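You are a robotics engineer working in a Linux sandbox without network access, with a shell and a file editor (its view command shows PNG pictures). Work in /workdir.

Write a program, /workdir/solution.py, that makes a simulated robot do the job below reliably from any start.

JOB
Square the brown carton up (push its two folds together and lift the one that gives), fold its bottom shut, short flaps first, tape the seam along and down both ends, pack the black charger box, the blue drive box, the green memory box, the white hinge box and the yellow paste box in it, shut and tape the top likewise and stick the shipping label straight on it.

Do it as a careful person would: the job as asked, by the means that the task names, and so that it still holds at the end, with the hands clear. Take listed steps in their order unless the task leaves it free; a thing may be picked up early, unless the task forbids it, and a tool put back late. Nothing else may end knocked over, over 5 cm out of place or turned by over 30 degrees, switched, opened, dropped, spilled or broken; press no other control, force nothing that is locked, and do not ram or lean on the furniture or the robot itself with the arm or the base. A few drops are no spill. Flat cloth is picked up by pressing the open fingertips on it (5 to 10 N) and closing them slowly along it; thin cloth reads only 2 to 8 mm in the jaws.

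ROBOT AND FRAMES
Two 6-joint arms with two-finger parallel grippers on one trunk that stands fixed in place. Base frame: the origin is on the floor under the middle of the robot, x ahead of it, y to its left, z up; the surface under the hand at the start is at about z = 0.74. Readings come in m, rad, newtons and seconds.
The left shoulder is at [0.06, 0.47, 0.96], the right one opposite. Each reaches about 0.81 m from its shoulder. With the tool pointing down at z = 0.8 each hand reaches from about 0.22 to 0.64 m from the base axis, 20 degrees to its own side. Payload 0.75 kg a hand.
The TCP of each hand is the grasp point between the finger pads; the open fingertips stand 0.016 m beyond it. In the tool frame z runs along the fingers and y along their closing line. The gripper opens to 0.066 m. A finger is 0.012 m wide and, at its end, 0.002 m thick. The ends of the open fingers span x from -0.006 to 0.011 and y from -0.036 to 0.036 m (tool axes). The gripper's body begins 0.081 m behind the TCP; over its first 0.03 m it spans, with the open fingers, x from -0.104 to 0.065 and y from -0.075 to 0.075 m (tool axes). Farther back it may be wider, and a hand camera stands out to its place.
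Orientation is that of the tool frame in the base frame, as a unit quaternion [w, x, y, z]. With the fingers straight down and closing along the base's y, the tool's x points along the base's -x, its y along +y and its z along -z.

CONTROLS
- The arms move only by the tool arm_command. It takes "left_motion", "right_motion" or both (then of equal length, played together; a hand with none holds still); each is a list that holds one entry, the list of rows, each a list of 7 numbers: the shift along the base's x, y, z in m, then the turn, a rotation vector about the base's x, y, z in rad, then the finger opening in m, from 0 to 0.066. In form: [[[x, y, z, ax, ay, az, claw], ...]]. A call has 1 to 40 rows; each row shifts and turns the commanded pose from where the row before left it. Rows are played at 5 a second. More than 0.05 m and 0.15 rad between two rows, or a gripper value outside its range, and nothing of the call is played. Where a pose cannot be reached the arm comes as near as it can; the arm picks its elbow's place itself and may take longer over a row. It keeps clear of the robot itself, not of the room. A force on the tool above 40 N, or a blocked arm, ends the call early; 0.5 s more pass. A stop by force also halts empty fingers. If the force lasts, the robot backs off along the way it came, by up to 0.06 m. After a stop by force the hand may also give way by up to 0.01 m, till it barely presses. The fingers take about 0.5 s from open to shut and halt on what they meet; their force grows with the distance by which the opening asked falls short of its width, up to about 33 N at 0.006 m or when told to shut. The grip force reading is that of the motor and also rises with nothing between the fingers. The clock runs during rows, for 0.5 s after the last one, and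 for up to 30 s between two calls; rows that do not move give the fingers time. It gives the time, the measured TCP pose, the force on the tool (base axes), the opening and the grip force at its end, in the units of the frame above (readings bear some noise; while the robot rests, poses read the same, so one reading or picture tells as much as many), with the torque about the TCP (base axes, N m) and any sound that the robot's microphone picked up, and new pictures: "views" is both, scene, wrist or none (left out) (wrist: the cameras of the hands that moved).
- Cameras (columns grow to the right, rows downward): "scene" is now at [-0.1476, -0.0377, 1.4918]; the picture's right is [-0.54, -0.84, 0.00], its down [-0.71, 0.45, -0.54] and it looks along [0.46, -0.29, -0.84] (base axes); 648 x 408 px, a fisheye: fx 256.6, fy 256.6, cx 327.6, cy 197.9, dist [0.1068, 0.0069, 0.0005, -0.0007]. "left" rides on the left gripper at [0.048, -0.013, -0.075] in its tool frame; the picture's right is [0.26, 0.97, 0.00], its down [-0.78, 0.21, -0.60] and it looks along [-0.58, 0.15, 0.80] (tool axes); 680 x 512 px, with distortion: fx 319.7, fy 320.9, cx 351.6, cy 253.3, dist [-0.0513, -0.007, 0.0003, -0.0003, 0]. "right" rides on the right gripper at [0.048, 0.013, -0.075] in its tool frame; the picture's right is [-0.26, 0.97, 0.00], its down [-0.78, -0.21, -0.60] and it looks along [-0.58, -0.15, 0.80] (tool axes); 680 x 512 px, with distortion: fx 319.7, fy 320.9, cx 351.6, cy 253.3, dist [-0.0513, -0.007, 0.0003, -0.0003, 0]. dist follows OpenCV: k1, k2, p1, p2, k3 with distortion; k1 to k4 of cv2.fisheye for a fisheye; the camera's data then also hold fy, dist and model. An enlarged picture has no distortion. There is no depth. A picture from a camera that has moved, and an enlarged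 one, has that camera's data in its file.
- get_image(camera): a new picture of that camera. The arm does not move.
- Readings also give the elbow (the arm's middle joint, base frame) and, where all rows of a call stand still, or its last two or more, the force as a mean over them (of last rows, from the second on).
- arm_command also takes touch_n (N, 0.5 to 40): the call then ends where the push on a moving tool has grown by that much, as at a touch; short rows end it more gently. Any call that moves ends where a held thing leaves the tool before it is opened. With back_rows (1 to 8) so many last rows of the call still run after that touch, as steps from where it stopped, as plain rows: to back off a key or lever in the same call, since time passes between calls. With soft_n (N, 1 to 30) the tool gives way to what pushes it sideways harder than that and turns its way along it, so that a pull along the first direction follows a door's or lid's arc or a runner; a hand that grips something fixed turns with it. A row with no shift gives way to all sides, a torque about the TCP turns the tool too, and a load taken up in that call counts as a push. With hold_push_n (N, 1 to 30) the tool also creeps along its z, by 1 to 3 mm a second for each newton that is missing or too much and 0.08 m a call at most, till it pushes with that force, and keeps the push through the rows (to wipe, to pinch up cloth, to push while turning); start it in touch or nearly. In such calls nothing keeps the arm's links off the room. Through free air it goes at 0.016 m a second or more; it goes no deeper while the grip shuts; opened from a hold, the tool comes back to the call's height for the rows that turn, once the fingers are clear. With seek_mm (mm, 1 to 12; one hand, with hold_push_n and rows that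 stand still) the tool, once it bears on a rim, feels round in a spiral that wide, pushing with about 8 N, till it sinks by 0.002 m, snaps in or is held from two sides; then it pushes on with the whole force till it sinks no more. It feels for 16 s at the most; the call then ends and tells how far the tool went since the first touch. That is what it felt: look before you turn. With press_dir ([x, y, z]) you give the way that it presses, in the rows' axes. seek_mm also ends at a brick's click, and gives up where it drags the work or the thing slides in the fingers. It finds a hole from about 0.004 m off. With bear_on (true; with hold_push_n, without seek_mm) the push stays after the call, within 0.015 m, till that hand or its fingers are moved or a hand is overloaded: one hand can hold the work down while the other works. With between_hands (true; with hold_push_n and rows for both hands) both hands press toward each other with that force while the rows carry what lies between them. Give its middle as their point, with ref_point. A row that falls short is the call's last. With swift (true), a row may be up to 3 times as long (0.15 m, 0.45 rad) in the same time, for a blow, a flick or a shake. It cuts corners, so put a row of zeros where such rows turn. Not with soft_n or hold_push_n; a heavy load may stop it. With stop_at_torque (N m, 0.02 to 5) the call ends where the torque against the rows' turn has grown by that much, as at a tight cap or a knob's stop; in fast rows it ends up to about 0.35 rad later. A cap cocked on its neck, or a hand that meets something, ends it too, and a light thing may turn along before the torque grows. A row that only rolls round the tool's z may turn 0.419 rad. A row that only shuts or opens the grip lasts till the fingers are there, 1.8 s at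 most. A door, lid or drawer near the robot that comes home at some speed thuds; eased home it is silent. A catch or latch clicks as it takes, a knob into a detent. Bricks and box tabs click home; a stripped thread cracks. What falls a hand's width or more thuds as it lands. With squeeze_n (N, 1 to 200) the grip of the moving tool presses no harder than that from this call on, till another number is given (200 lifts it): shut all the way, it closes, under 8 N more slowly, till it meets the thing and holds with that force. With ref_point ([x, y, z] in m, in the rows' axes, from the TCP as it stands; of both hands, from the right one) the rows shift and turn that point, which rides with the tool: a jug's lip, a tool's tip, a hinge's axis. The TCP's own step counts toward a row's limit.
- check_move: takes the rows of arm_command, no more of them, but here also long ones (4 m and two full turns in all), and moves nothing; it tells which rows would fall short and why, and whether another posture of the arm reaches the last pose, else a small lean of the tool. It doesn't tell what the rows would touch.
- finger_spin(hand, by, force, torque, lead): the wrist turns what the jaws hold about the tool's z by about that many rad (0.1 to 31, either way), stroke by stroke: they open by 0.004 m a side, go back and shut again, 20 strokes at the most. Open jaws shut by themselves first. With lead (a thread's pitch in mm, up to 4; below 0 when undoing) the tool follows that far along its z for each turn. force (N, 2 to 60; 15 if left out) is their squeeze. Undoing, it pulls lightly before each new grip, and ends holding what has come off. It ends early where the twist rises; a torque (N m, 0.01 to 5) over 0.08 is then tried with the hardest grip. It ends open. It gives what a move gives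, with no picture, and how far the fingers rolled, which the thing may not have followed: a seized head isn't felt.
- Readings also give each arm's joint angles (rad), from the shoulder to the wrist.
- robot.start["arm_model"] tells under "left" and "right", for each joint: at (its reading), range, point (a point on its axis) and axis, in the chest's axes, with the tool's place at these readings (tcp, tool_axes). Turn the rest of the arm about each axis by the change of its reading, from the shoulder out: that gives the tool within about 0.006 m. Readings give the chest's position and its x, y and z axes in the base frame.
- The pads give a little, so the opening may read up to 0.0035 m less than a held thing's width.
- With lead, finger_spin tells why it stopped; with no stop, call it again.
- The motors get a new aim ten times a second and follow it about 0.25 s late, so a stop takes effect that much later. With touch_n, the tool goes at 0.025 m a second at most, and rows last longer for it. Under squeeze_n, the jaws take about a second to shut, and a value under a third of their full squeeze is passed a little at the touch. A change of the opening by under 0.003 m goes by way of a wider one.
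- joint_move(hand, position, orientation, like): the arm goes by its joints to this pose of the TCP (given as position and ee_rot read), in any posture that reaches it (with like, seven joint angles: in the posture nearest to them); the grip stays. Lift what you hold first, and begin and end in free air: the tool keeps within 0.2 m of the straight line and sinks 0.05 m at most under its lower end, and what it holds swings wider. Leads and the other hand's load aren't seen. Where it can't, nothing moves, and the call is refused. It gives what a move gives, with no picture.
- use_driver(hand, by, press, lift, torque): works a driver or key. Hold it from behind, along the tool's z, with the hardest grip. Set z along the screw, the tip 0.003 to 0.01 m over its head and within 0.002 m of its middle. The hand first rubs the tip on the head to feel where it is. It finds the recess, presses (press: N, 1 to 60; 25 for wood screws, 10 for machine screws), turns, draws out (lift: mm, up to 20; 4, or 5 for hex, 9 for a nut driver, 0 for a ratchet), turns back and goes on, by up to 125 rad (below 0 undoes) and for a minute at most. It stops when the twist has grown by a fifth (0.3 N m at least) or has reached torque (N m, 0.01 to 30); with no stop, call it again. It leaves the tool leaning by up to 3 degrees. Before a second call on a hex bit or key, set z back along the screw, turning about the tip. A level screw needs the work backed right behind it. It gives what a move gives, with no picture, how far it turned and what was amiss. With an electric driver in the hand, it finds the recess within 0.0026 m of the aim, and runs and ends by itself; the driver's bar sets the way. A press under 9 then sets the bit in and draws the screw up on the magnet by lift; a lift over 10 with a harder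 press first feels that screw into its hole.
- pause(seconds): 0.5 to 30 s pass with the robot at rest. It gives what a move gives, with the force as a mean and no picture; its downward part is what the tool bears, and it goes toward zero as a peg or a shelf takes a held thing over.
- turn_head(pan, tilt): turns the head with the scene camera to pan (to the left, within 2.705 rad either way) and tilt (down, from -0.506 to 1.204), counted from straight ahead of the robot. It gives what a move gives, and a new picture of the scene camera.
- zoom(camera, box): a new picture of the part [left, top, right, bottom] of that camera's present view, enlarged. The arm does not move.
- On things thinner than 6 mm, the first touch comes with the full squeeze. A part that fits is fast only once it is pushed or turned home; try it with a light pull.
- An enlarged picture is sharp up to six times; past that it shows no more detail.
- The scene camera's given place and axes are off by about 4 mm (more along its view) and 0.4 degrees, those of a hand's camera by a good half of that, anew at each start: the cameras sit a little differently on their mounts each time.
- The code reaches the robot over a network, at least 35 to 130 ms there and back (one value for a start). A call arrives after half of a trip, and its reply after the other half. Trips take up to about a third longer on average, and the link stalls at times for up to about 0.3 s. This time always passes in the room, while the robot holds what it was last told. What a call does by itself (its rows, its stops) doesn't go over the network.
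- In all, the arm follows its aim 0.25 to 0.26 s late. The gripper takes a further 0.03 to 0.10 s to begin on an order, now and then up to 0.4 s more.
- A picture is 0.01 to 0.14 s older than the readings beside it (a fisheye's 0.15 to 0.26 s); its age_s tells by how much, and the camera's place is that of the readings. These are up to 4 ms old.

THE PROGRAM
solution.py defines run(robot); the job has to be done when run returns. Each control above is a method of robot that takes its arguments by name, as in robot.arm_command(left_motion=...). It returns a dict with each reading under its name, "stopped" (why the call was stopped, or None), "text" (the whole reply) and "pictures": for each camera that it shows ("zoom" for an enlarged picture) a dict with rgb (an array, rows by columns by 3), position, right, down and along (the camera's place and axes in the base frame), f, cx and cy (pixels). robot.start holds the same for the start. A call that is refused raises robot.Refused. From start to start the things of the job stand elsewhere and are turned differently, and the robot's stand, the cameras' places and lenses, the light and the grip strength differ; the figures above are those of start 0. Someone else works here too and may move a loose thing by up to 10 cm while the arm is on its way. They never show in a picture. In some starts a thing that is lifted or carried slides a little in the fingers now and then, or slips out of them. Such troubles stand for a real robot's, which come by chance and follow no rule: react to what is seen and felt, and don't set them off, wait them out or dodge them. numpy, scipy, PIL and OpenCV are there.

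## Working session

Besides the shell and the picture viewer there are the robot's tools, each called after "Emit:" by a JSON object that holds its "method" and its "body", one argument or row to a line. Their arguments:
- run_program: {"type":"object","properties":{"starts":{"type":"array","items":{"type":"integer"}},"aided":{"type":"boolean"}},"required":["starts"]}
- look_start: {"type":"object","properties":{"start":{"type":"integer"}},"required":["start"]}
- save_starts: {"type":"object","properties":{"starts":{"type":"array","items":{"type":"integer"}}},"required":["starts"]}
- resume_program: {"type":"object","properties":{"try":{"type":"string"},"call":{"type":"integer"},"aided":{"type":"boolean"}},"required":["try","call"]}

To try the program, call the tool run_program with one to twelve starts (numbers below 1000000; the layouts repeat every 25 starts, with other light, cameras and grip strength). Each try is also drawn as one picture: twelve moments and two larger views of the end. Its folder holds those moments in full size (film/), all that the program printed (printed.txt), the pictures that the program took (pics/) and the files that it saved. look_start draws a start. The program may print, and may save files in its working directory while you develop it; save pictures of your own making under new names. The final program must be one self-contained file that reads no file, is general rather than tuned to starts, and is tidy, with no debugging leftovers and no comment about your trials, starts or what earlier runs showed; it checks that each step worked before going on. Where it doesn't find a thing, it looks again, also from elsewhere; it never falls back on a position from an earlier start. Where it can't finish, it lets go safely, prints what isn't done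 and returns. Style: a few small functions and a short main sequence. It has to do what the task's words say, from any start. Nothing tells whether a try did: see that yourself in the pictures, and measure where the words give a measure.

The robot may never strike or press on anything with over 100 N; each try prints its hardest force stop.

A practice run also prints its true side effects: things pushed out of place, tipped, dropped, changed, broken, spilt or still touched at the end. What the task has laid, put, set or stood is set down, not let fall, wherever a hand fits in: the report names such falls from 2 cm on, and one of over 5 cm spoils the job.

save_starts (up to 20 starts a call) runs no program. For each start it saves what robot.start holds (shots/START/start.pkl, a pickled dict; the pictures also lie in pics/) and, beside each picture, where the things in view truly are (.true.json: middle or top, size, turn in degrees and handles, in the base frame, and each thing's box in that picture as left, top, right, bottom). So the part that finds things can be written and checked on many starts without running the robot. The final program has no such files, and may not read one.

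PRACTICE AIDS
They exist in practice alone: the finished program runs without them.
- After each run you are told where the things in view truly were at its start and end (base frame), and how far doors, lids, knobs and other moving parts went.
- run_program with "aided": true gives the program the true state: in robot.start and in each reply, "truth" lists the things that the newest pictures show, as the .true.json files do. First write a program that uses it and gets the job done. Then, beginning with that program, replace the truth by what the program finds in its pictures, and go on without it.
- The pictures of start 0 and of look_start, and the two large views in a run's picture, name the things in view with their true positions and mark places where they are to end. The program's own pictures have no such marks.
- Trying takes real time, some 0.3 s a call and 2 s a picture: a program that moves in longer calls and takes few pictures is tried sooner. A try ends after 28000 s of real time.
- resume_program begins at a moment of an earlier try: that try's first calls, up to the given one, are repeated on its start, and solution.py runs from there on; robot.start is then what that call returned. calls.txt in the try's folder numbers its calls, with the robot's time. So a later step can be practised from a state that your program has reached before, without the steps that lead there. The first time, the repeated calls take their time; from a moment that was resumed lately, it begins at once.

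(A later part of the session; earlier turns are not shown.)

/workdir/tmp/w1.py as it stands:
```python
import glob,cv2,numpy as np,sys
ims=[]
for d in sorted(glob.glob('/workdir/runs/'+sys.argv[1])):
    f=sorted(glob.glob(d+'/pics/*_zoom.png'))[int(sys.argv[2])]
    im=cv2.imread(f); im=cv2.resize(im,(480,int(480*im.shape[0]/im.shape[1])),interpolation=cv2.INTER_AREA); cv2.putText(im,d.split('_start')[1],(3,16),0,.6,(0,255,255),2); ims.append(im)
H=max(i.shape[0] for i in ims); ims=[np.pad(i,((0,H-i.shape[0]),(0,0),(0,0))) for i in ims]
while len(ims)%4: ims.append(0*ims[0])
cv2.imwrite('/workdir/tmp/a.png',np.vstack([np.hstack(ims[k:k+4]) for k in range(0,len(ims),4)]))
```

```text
truly, at the start (base frame, m): brown carton middle [0.367, -0.1, 0.742], turned -86.0 degrees; black charger box middle [0.324, 0.099, 0.758], turned -174.0 degrees; brown carton inside top [0.323, -0.103, 0.833], turned -86.0 degrees; blue drive box middle [0.353, 0.224, 0.751], turned 161.0 degrees; green memory box middle [0.582, -0.012, 0.749], turned -44.0 degrees; white hinge box middle [0.589, -0.164, 0.754], turned -108.0 degrees; yellow paste box middle [0.598, -0.297, 0.751], turned -15.0 degrees; shipping label middle [0.485, 0.196, 0.815], turned -100.0 degrees; brown carton back top flap middle [0.475, -0.273, 0.752], turned to 0.0 degrees (shut 90.0, open 0.0); brown carton back wall middle [0.379, -0.28, 0.752], turned to 178.0 degrees (shut 90.0, open 0.0); red tape gun middle [0.434, -0.481, 0.769], turned 7.0 degrees; brown carton back bottom flap middle [0.283, -0.286, 0.752], turned to 0.0 degrees (shut 90.0, open 0.0); brown carton front top flap middle [0.463, -0.094, 0.742], turned to 0.0 degrees (shut 90.0, open 0.0); brown carton left top flap middle [0.457,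 -0.064, 0.749], turned to 0.0 degrees (shut 90.0, open 0.0); brown carton left wall middle [0.365, -0.07, 0.749], turned to 2.0 degrees (shut 90.0, open 0.0); brown carton left bottom flap middle [0.273, -0.076, 0.749], turned to 0.0 degrees (shut 90.0, open 0.0)
truly, at the end (base frame, m): brown carton middle [0.487, -0.179, 0.792], turned -61.0 degrees; shipping label middle [0.377, -0.24, 0.846], turned -151.0 degrees; brown carton right top flap middle [0.444, -0.291, 0.839], turned to 90.0 degrees (shut 90.0, open 0.0); lithium cell middle [0.346, 0.427, 0.755], turned -90.0 degrees; lithium cell middle [0.384, 0.427, 0.755], turned -90.0 degrees; red tape gun middle [0.445, -0.496, 0.769], turned 12.0 degrees; brown carton back top flap middle [0.368, -0.248, 0.843], turned to 90.1 degrees (shut 90.0, open 0.0); lithium cell middle [0.422, 0.427, 0.755], turned 90.0 degrees; lithium cell middle [0.46, 0.427, 0.755], turned 90.0 degrees; brown carton right wall middle [0.467, -0.331, 0.792], turned to 89.3 degrees (shut 90.0, open 0.0); lithium cell middle [0.346, 0.343, 0.755], turned 90.0 degrees; lithium cell middle [0.384, 0.343, 0.755], turned -90.0 degrees; brown carton back wall middle [0.328, -0.27, 0.792], turned to 90.7 degrees (shut 90.0, open 0.0); cell cradle middle [0.42, 0.385, 0.744], turned -90.0 degrees; grey pack shell middle [0.318, 0.64, 0.746], turned -90.0 degrees; lithium cell middle [0.498, 0.427, 0.755], turned -90.0 degrees
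truly, parts that move: brown carton back top flap turns from 90 (shut) to 0 (open) degrees: 0 at the start, 0 to 90.3 on the way, 90.1 at the end; brown carton back wall turns from 90 (shut) to 0 (open) degrees: 178 at the start, 45 to 178 on the way, 90.7 at the end; brown carton back bottom flap turns from 90 (shut) to 0 (open) degrees: 0 at the start, -1.5 to 90.4 on the way, 90 at the end; brown carton front top flap turns from 90 (shut) to 0 (open) degrees: 0 at the start, -2.3 to 90.3 on the way, 90.2 at the end; brown carton left top flap turns from 90 (shut) to 0 (open) degrees: 0 at the start, 0 to 142.5 on the way, 90 at the end; brown carton left wall turns from 90 (shut) to 0 (open) degrees: 2 at the start, 2 to 135 on the way, 89.3 at the end; brown carton left bottom flap turns from 90 (shut) to 0 (open) degrees: 0 at the start, 0 to 150.6 on the way, 89.7 at the end; brown carton front bottom flap turns from 90 (shut) to 0 (open) degrees: 0 at the start, -1.5 to 90.4 on the way, 90 at the end
Trying again, as the yellow paste box is not between the fingers.
The carton is packed, taped and labelled.

start 221: the program ran to its end; ended at 1163 s after 562 calls; force stops 0; side effects: none; picture: runs/092_start221/film.png
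truly, at the start (base frame, m): brown carton middle [0.386, -0.104, 0.742], turned -95.0 degrees; black charger box middle [0.328, 0.114, 0.758], turned -166.0 degrees; brown carton inside top [0.341, -0.1, 0.833], turned -95.0 degrees; blue drive box middle [0.444, 0.215, 0.751], turned -66.0 degrees; green memory box middle [0.616, -0.044, 0.749], turned -105.0 degrees; white hinge box middle [0.585, -0.193, 0.754], turned -18.0 degrees; yellow paste box middle [0.617, -0.319, 0.751], turned 35.0 degrees; shipping label middle [0.568, 0.152, 0.815], turned -81.0 degrees; brown carton back wall middle [0.369, -0.283, 0.752], turned to 178.0 degrees (shut 90.0, open 0.0); brown carton back bottom flap middle [0.273, -0.274, 0.752], turned to 0.0 degrees (shut 90.0, open 0.0); brown carton left bottom flap middle [0.297, -0.066, 0.749], turned to 0.0 degrees (shut 90.0, open 0.0); brown carton left wall middle [0.389, -0.074, 0.749], turned to 2.0 degrees (shut 90.0, open 0.0); brown carton back top flap middle [0.465, -0.292, 0.752], turned to 0.0 degrees (shut 90.0, open 0.0); brown carton front bottom flap middle [0.29, -0.095, 0.742], turned to 0.0 degrees (shut 90.0, open 0.0); brown carton left top flap middle [0.481, -0.083, 0.749], turned to 0.0 degrees (shut 90.0, open 0.0); brown carton front top flap middle [0.482, -0.113, 0.742], turned to 0.0 degrees (shut 90.0, open 0.0)
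truly, at the end (base frame, m): brown carton middle [0.487, -0.169, 0.792], turned -59.0 degrees; shipping label middle [0.376, -0.23, 0.845], turned -148.0 degrees; lithium cell middle [0.345, 0.427, 0.755], turned -90.0 degrees; brown carton right top flap middle [0.448, -0.283, 0.839], turned to 90.0 degrees (shut 90.0, open 0.0); lithium cell middle [0.383, 0.427, 0.755], turned -90.0 degrees; lithium cell middle [0.421, 0.427, 0.755], turned 90.0 degrees; brown carton back top flap middle [0.37, -0.243, 0.843], turned to 90.1 degrees (shut 90.0, open 0.0); lithium cell middle [0.459, 0.427, 0.755], turned 90.0 degrees; brown carton right wall middle [0.472, -0.322, 0.792], turned to 89.4 degrees (shut 90.0, open 0.0); lithium cell middle [0.345, 0.343, 0.755], turned 90.0 degrees; lithium cell middle [0.383, 0.343, 0.755], turned -90.0 degrees; red tape gun middle [0.506, -0.503, 0.769], turned 14.0 degrees; cell cradle middle [0.42, 0.385, 0.744], turned -90.0 degrees; grey pack shell middle [0.318, 0.64, 0.746], turned -90.0 degrees; lithium cell middle [0.497, 0.427, 0.755], turned -90.0 degrees; lithium cell middle [0.421, 0.343, 0.755], turned -90.0 degrees
truly, parts that move: brown carton back wall turns from 90 (shut) to 0 (open) degrees: 178 at the start, 45 to 178 on the way, 90.6 at the end; brown carton back bottom flap turns from 90 (shut) to 0 (open) degrees: 0 at the start, 0 to 90.4 on the way, 90 at the end; brown carton left bottom flap turns from 90 (shut) to 0 (open) degrees: 0 at the start, 0 to 149 on the way, 89.7 at the end; brown carton left wall turns from 90 (shut) to 0 (open) degrees: 2 at the start, 2 to 90.9 on the way, 89.4 at the end; brown carton back top flap turns from 90 (shut) to 0 (open) degrees: 0 at the start, -0.3 to 90.3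 on the way, 90.1 at the end; brown carton front bottom flap turns from 90 (shut) to 0 (open) degrees: 0 at the start, 0 to 90.3 on the way, 90 at the end; brown carton left top flap turns from 90 (shut) to 0 (open) degrees: 0 at the start, 0 to 142.5 on the way, 90 at the end; brown carton front top flap turns from 90 (shut) to 0 (open) degrees: 0 at the start, -1.1 to 90.3 on the way, 90.2 at the end
Trying again, as the tape gun does not sit in the fingers as it should.
The carton is packed, taped and labelled.

start 224: the program ran to its end; ended at 1275 s after 598 calls; force stops 0; side effects: none; picture: runs/092_start224/film.png
truly, at the start (base frame, m): black charger box middle [0.219, 0.078, 0.758], turned -90.0 degrees; brown carton inside top [0.353, -0.136, 0.833], turned -118.0 degrees; blue drive box middle [0.332, 0.068, 0.751], turned 93.0 degrees; green memory box middle [0.586, -0.044, 0.749], turned 9.0 degrees; white hinge box middle [0.573, -0.243, 0.754], turned 159.0 degrees; yellow paste box middle [0.59, -0.431, 0.751], turned 84.0 degrees; shipping label middle [0.425, 0.066, 0.815], turned -95.0 degrees; brown carton back top flap middle [0.394, -0.36, 0.752], turned to 0.0 degrees (shut 90.0, open 0.0); brown carton back wall middle [0.309, -0.316, 0.752], turned to 178.0 degrees (shut 90.0, open 0.0); brown carton back bottom flap middle [0.224, -0.271, 0.752], turned to 0.0 degrees (shut 90.0, open 0.0); brown carton front top flap middle [0.478, -0.201, 0.742], turned to 0.0 degrees (shut 90.0, open 0.0); label feeder middle [0.448, 0.064, 0.777], turned -95.0 degrees; red tape gun middle [0.388, -0.617, 0.769], turned 9.0 degrees; brown carton left top flap middle [0.488, -0.173, 0.749], turned to 0.0 degrees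 (shut 90.0, open 0.0); lithium cell middle [0.296, 0.193, 0.755], turned 90.0 degrees; lithium cell middle [0.334, 0.193, 0.755], turned -90.0 degrees
truly, at the end (base frame, m): brown carton middle [0.49, -0.166, 0.792], turned -59.0 degrees; shipping label middle [0.378, -0.227, 0.846], turned -148.0 degrees; brown carton right top flap middle [0.451, -0.28, 0.839], turned to 90.0 degrees (shut 90.0, open 0.0); red tape gun middle [0.387, -0.621, 0.769], turned 6.0 degrees; brown carton back top flap middle [0.373, -0.239, 0.843], turned to 90.0 degrees (shut 90.0, open 0.0); grey pack shell middle [0.268, 0.49, 0.746], turned -90.0 degrees; brown carton right wall middle [0.475, -0.319, 0.792], turned to 89.3 degrees (shut 90.0, open 0.0); brown carton back wall middle [0.334, -0.263, 0.792], turned to 90.7 degrees (shut 90.0, open 0.0); lithium cell middle [0.334, 0.277, 0.755], turned -90.0 degrees; lithium cell middle [0.372, 0.277, 0.755], turned 90.0 degrees; brown carton front top flap middle [0.451, -0.19, 0.843], turned to 90.2 degrees (shut 90.0, open 0.0); lithium cell middle [0.296, 0.277, 0.755], turned -90.0 degrees; lithium cell middle [0.41, 0.277, 0.755], turned 90.0 degrees; lithium cell middle [0.448, 0.277, 0.755], turned -90.0 degrees; leaflet middle [0.674, 0.39, 0.873], turned -90.0 degrees
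truly, parts that move: brown carton back top flap turns from 90 (shut) to 0 (open) degrees: 0 at the start, -0.5 to 90.3 on the way, 90 at the end; brown carton back wall turns from 90 (shut) to 0 (open) degrees: 178 at the start, 45 to 178 on the way, 90.7 at the end; brown carton back bottom flap turns from 90 (shut) to 0 (open) degrees: 0 at the start, 0 to 90.4 on the way, 90 at the end; brown carton front top flap turns from 90 (shut) to 0 (open) degrees: 0 at the start, -0.9 to 90.3 on the way, 90.2 at the end; brown carton left top flap turns from 90 (shut) to 0 (open) degrees: 0 at the start, 0 to 142.5 on the way, 90 at the end; brown carton left bottom flap turns from 90 (shut) to 0 (open) degrees: 0 at the start, 0 to 147.5 on the way, 89.7 at the end; brown carton left wall turns from 90 (shut) to 0 (open) degrees: 2 at the start, 2 to 135 on the way, 89.3 at the end; brown carton front bottom flap turns from 90 (shut) to 0 (open) degrees: 0 at the start, 0 to 90.3 on the way, 90 at the end
Trying again, as the arms have no room to work.
The carton is packed, taped and labelled.
```

```bash
cd /workdir; python3 tmp/w1.py '092*' -1; cp tmp/a.png tmp/v092_end.png; python3 tmp/w2.py '092*'; cp tmp/a.png tmp/v092_far.png; python3 tmp/w4.py '092*'; cp tmp/a.png tmp/v092_in.png; python3 tmp/w7.py '092*'; cp tmp/a.png tmp/v092_tails.png; cmp solution.py tmp/solution_092.py; cat tmp/w7.py tmp/w2.py tmp/w4.py tmp/w5.py
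```

```text
200 ['549_right.png']
202 ['055_right.png', '578_right.png']
204 ['519_right.png']
205 ['603_right.png']
206 ['646_right.png']
210 ['607_right.png']
212 []
213 ['547_right.png']
219 []
221 ['576_right.png']
223 ['581_right.png']
224 ['614_right.png']
import glob,cv2,numpy as np,sys
ims=[]
for pat in sys.argv[1:]:
  for d in sorted(glob.glob('/workdir/runs/'+pat)):
    f=sorted(glob.glob(d+'/pics/*_zoom.png'))[-1]
    im=cv2.imread(f); H,W=im.shape[:2]; im=cv2.resize(im[int(.4*H):int(.9*H),int(.03*W):int(.4*W)],(160,216),interpolation=cv2.INTER_AREA)
    im=np.clip(255*(im/190.)**.8,0,255).astype(np.uint8); cv2.putText(im,d.split('_start')[1],(3,16),0,.5,(0,0,0),2); ims.append(im)
while len(ims)%12: ims.append(0*ims[0])
cv2.imwrite('/workdir/tmp/a.png',np.vstack([np.hstack(ims[k:k+12]) for k in range(0,len(ims),12)]))
import glob,cv2,numpy as np,sys,os,json
rows=[]
for d in sorted(glob.glob('/workdir/runs/'+sys.argv[1])):
    hits=[]
    for f in sorted(glob.glob(d+'/pics/*_right.png'))[10:]:
        j=json.load(open(f[:-4]+'.json')); p=np.array(j['position']); a=np.array(j['along'])
        t=(0.835-p[2])/a[2]; q=p+t*a
        if np.hypot(q[0]-.468,q[1]+.322)<.06 and p[1]<-.33 and a[1]>0.1: hits.append(f)
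    print(d[-3:],[os.path.basename(h) for h in hits])
    for h in (hits[:1]+hits[-1:]):
        im=cv2.imread(h)[110:290,230:490]; im=cv2.resize(im,None,fx=1.23,fy=1.8,interpolation=cv2.INTER_CUBIC); im=np.clip(255*(im/200.)**.7,0,255).astype(np.uint8)
        cv2.putText(im,d.split('_start')[1]+' '+os.path.basename(h)[:3],(3,16),0,.55,(0,255,255),2); rows.append(im)
while len(rows)%6: rows.append(0*rows[0])
cv2.imwrite('/workdir/tmp/a.png',np.vstack([np.hstack(rows[k:k+6]) for k in range(0,len(rows),6)]))
import glob,cv2,numpy as np,sys,os,json
rows=[];ends=[]
def yellow(f):
    h=cv2.cvtColor(cv2.imread(f),cv2.COLOR_BGR2HSV); return ((h[...,0]>17)&(h[...,0]<35)&(h[...,1]>185)).mean()
for d in sorted(glob.glob('/workdir/runs/'+sys.argv[1])):
    fs=sorted(glob.glob(d+'/pics/*.png'))
    k=[k for k,f in enumerate(fs) if f.endswith(('left.png','right.png')) and int(os.path.basename(f)[:3])>300 and yellow(f)>.02][-1]
    z=[f for f in fs[k+1:] if f.endswith('zoom.png')][1]
    im=cv2.resize(cv2.imread(z),(320,320),interpolation=cv2.INTER_AREA); im=np.clip(255*(im/220.)**.65,0,255).astype(np.uint8)
    cv2.putText(im,d.split('_start')[1]+' '+os.path.basename(z)[:3],(3,16),0,.55,(0,255,255),2); rows.append(im)
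    e=cv2.imread(sorted(glob.glob(d+'/film/*.png'))[-1]); H,W=e.shape[:2]; e=cv2.resize(e[int(.3*H):int(.8*H),int(.25*W):int(.87*W)],(480,244),interpolation=cv2.INTER_CUBIC); cv2.putText(e,d.split('_start')[1],(3,16),0,.55,(0,255,255),2); ends.append(e)
while len(rows)%6: rows.append(0*rows[0])
while len(ends)%4: ends.append(0*ends[0])
cv2.imwrite('/workdir/tmp/a.png',np.vstack([np.hstack(rows[k:k+6]) for k in range(0,len(rows),6)]+[np.hstack(ends[k:k+4]) for k in range(0,len(ends),4)]))
import glob,cv2,numpy as np,sys,os
rows=[]
for spec in sys.argv[2:]:
    s,a,b=spec.split(':')
    for f in sorted(glob.glob(f'/workdir/runs/{sys.argv[1]}_start{s}/pics/*.png')):
        n=int(os.path.basename(f)[:3])
        if int(a)<=n<=int(b) and f.endswith(('left.png','right.png')):
            im=cv2.resize(cv2.imread(f),(190,143),interpolation=cv2.INTER_AREA); cv2.putText(im,s+' '+os.path.basename(f)[:5],(3,14),0,.45,(0,255,255),1); rows.append(im)
    while len(rows)%10: rows.append(0*rows[0])
cv2.imwrite('/workdir/tmp/a.png',np.vstack([np.hstack(rows[k:k+10]) for k in range(0,len(rows),10)]))
```

View /workdir/tmp/v092_end.png

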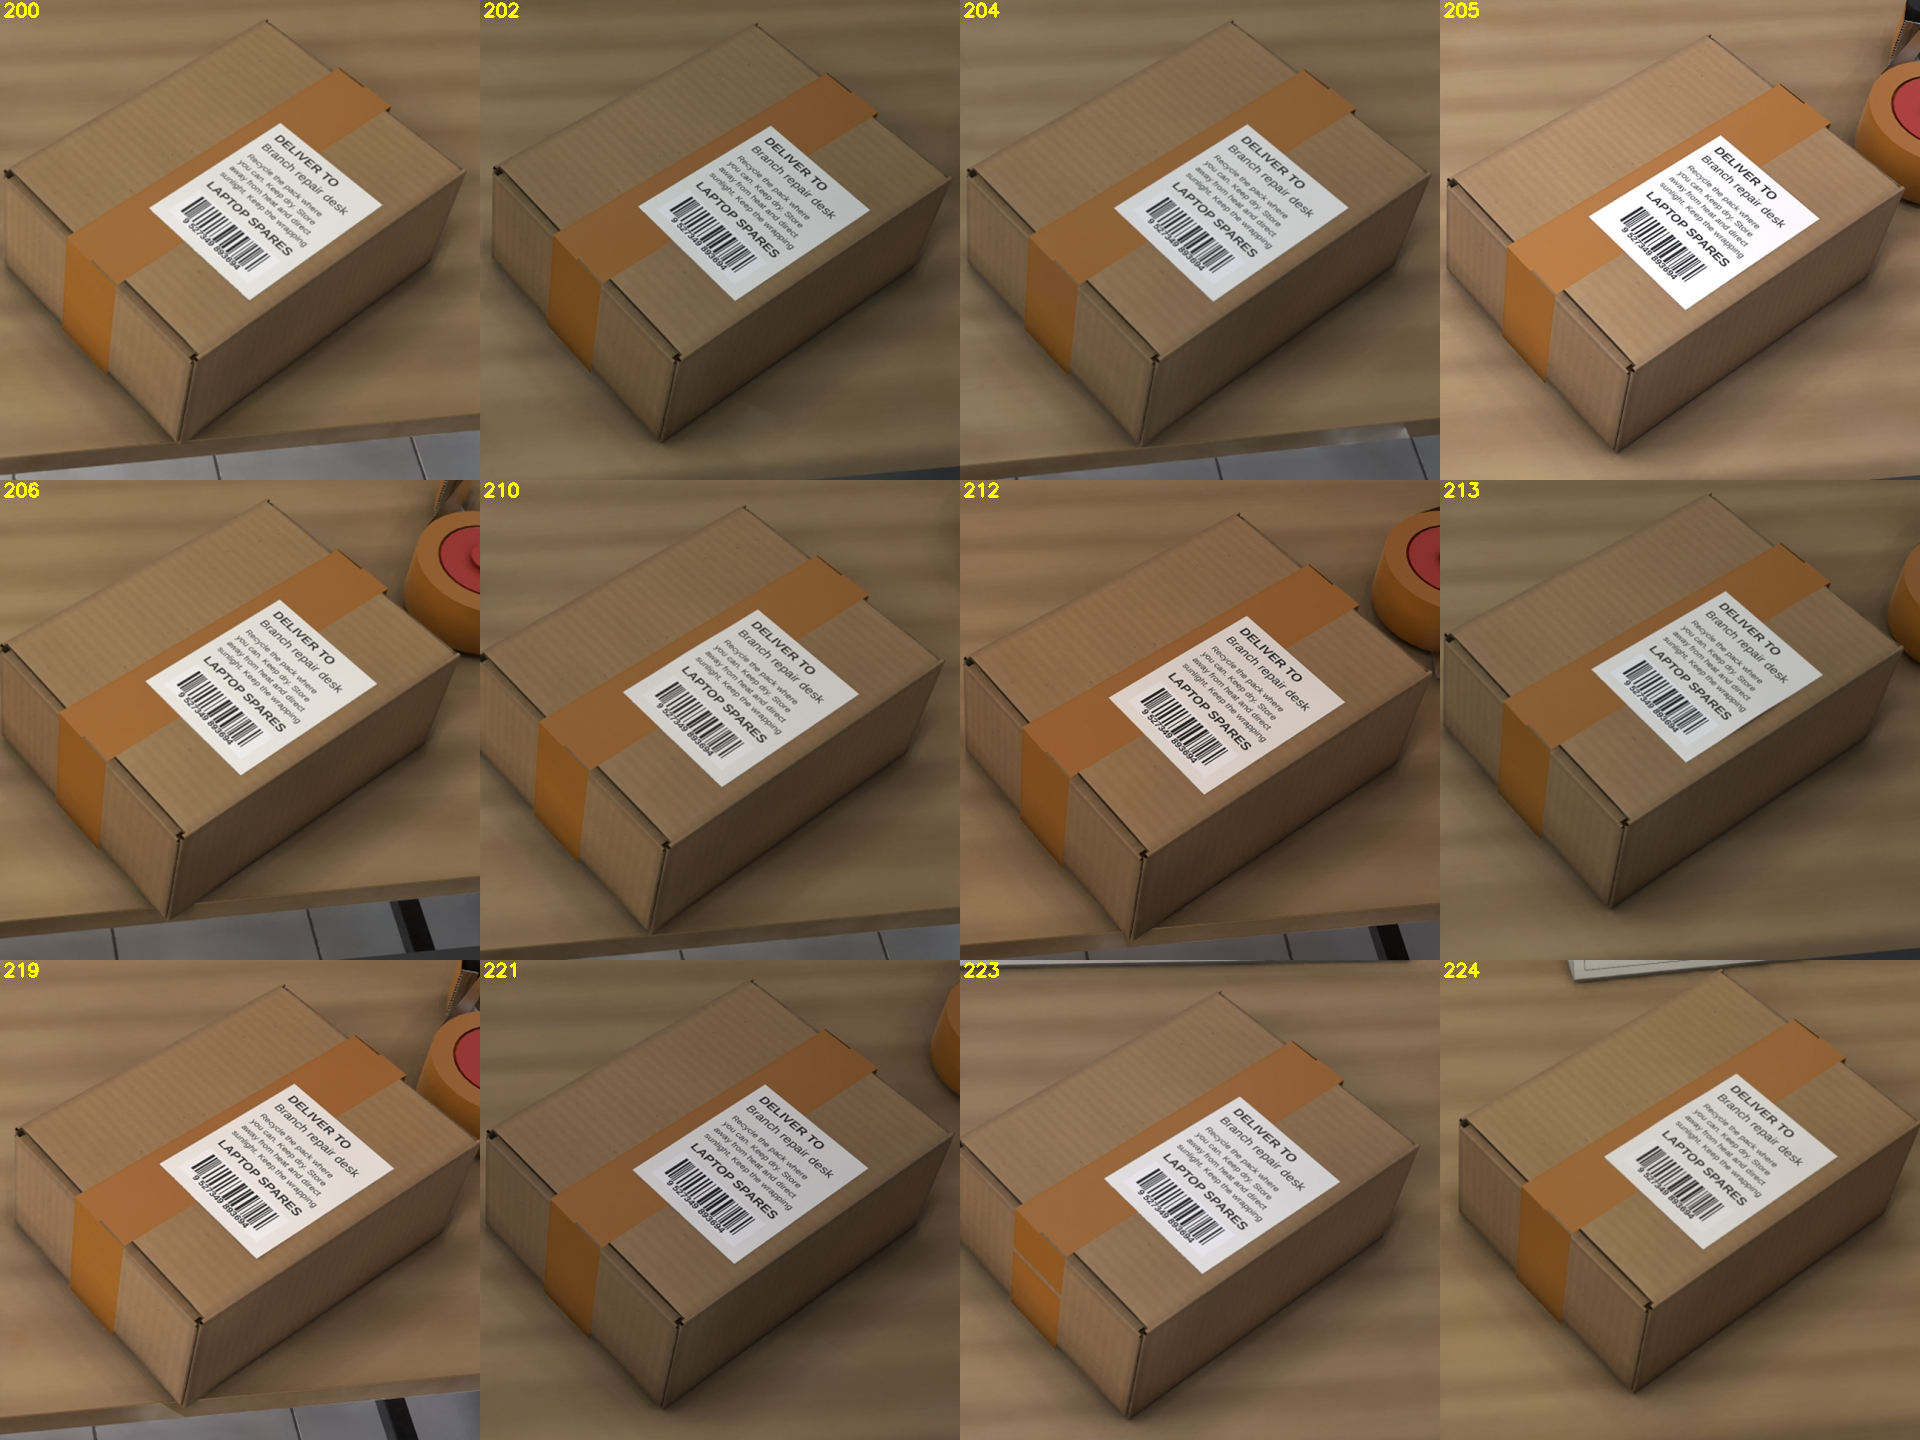

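View /workdir/tmp/v092_far.png

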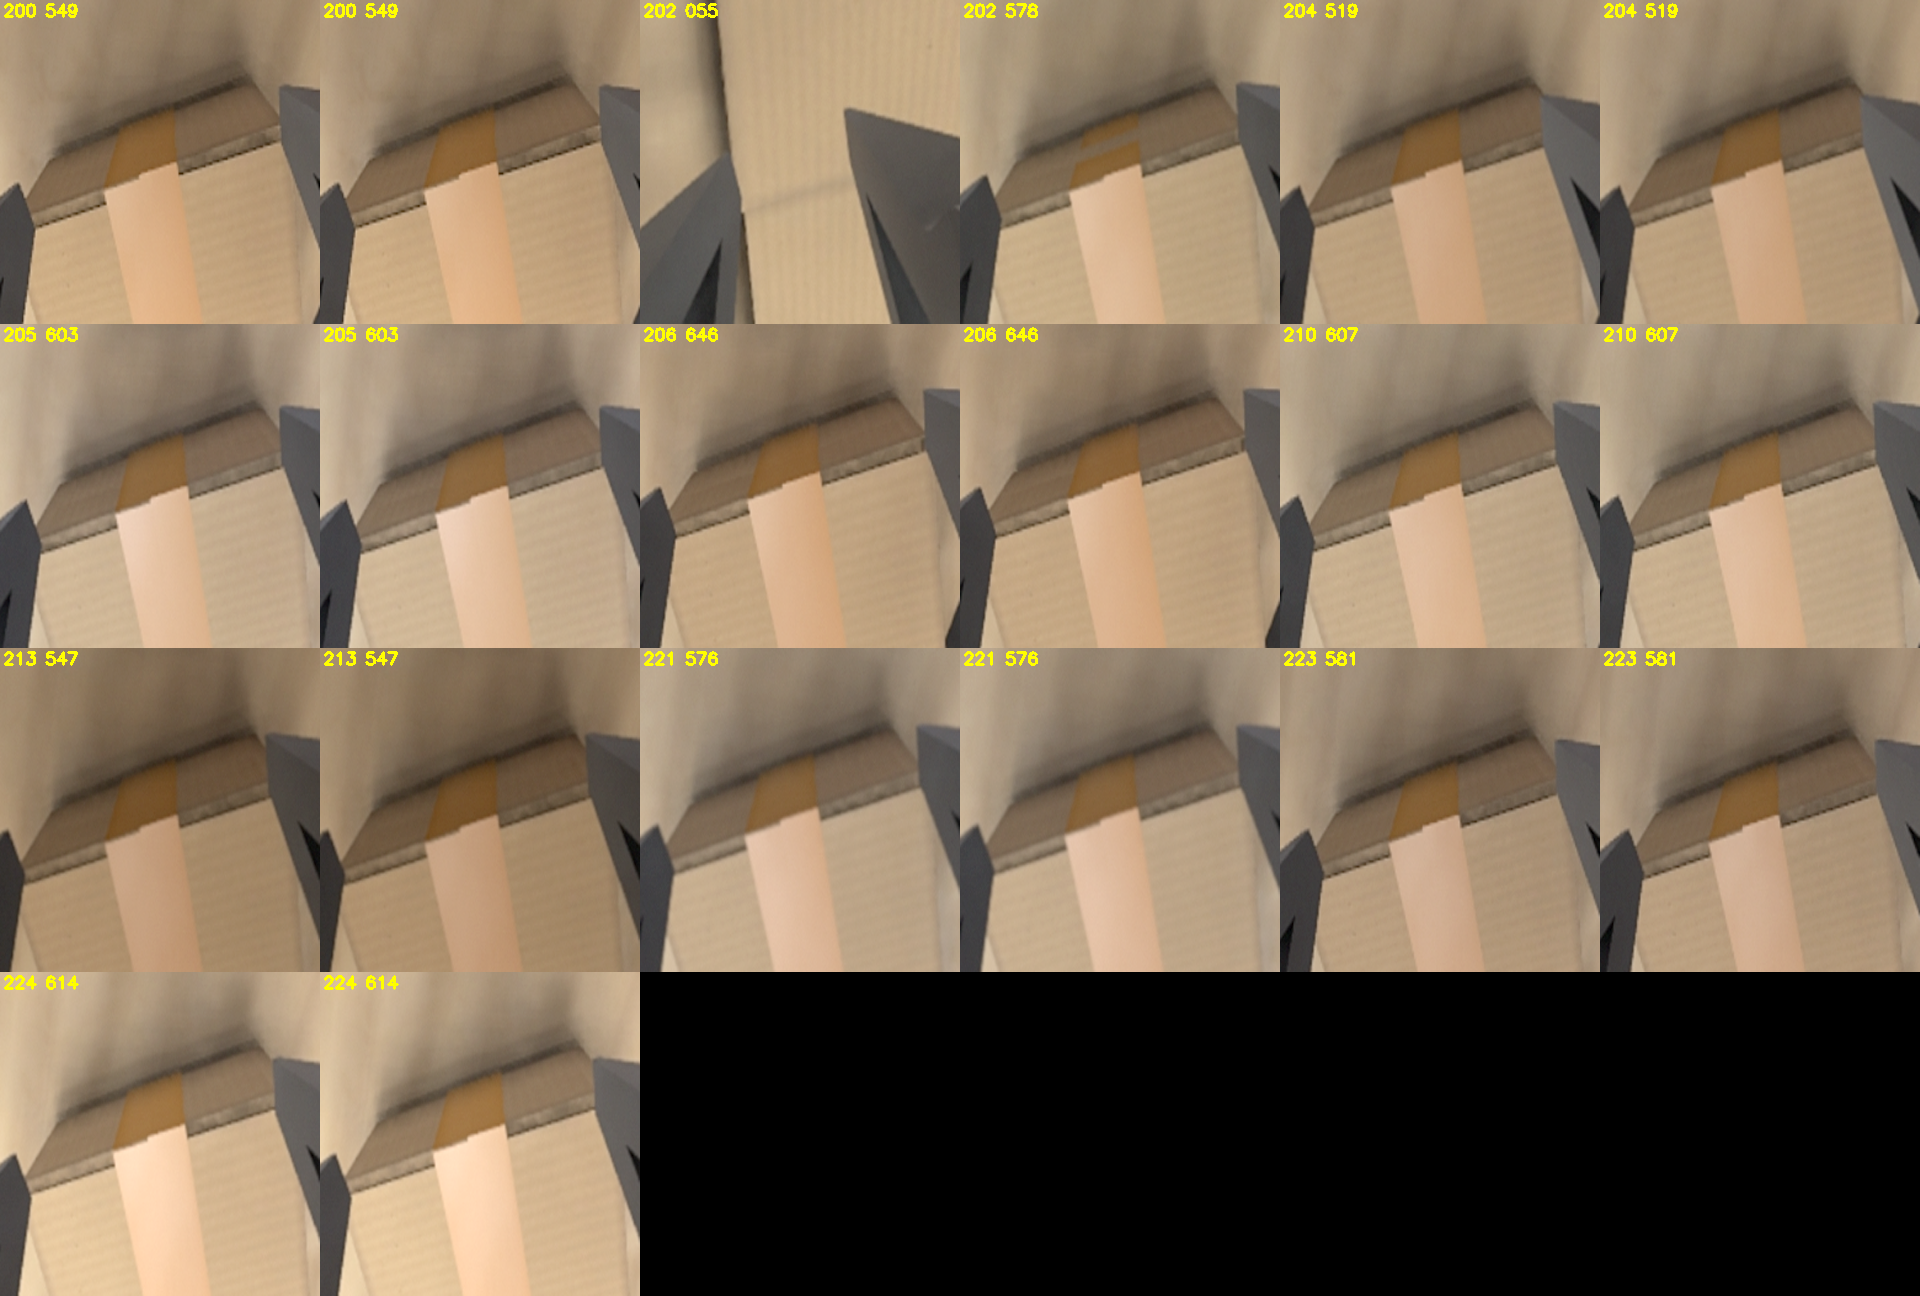

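View /workdir/tmp/v092_in.png

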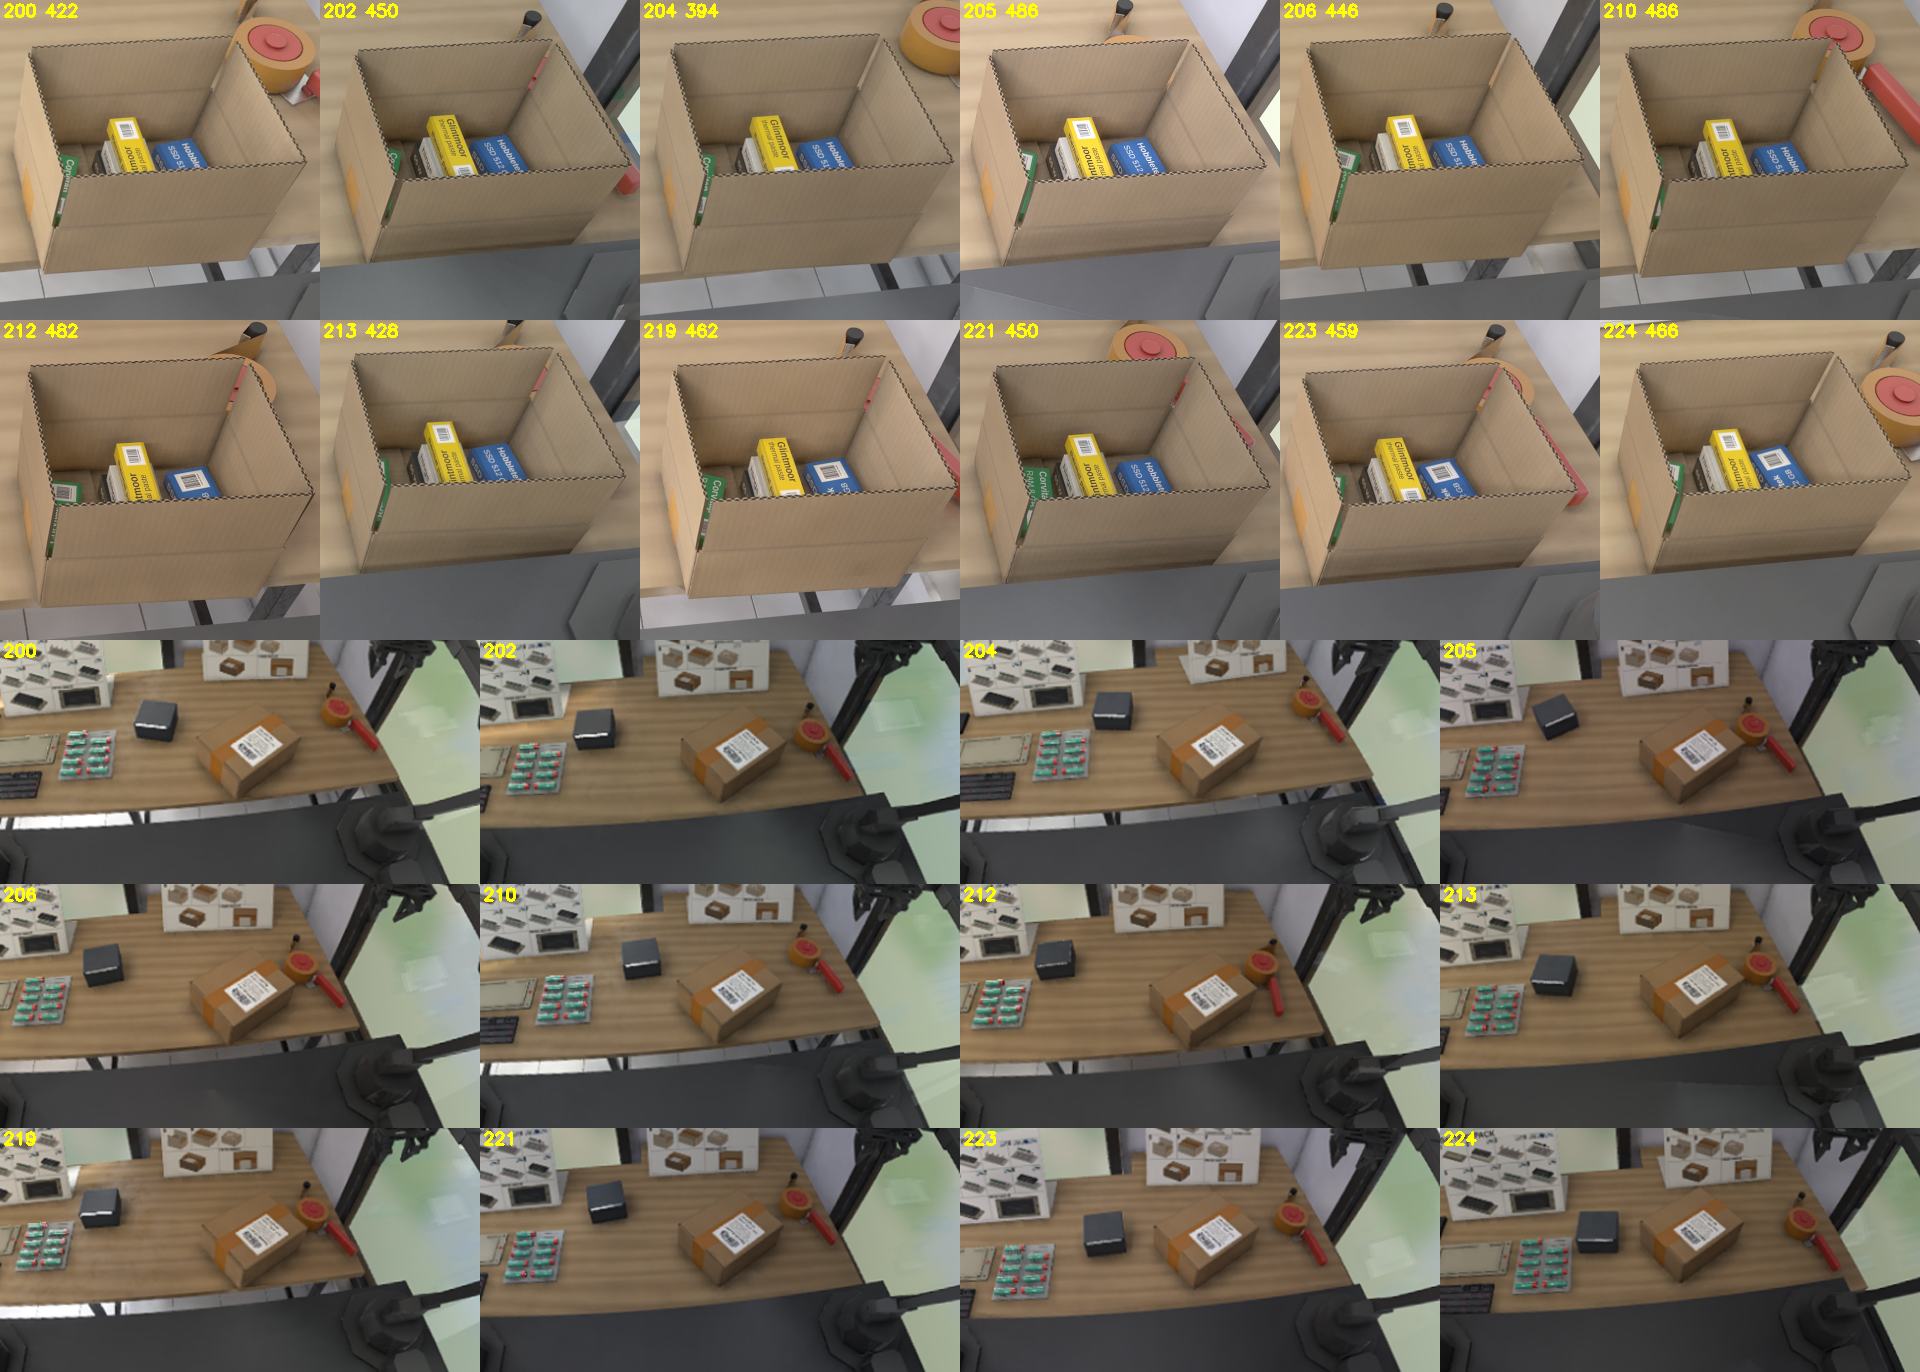

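View /workdir/tmp/v092_tails.png

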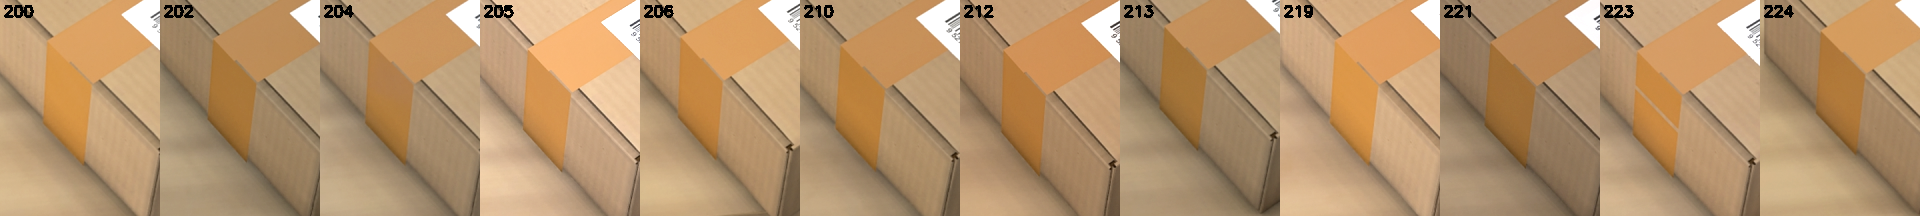

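```bash
cd /workdir && cat > tmp/w9.py <<'E'
import glob,cv2,numpy as np,os
rows=[]
for s in (212,219):
    fs=sorted(glob.glob(f'/workdir/runs/092_start{s}/pics/*_right.png'))[-4:]
    for f in fs:
        im=cv2.resize(cv2.imread(f),(480,361),interpolation=cv2.INTER_AREA); cv2.putText(im,f'{s} '+os.path.basename(f)[:3],(3,16),0,.55,(0,255,255),2); rows.append(im)
cv2.imwrite('/workdir/tmp/v092_far2.png',np.vstack([np.hstack(rows[k:k+4]) for k in range(0,len(rows),4)]))
E
python3 tmp/w9.py; ls runs/092_start202; for s in 202 212; do echo == $s; grep -n -i -E "stop|thud|left the tool" runs/092_start$s/calls.txt | cut -c1-220| head -40; done; head -5 runs/092_start202/calls.txt | cut -c1-250; grep -l -i thud runs/092*/calls.txt
```

```text
calls.txt
film
film.png
pics
printed.txt
solution.py
== 202
== 212
1 1.0 s arm_command
2 1.8 s joint_move
3 2.6 s joint_move
4 6.4 s arm_command
5 6.4 s get_image
```

View /workdir/tmp/v092_far2.png

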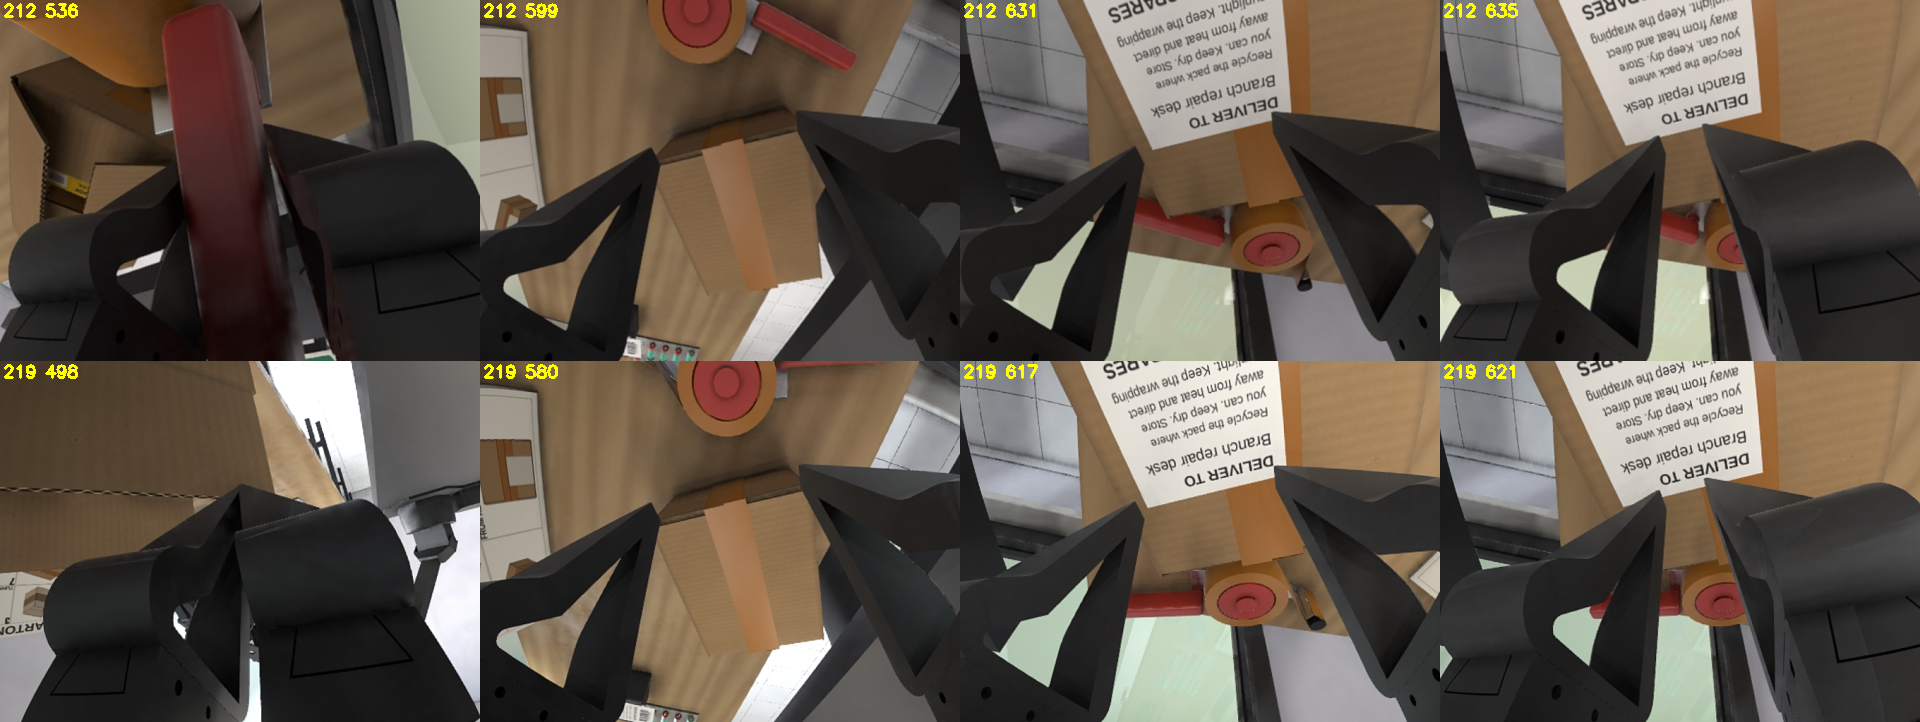

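```bash
cd /workdir && python3 tmp/w5.py 092 202:48:600; cp tmp/a.png tmp/v092_202.png; python3 tmp/w5.py 092 200:350:425 213:380:430 212:48:600; cp tmp/a.png tmp/v092_o.png
```

```text
(no output)
```

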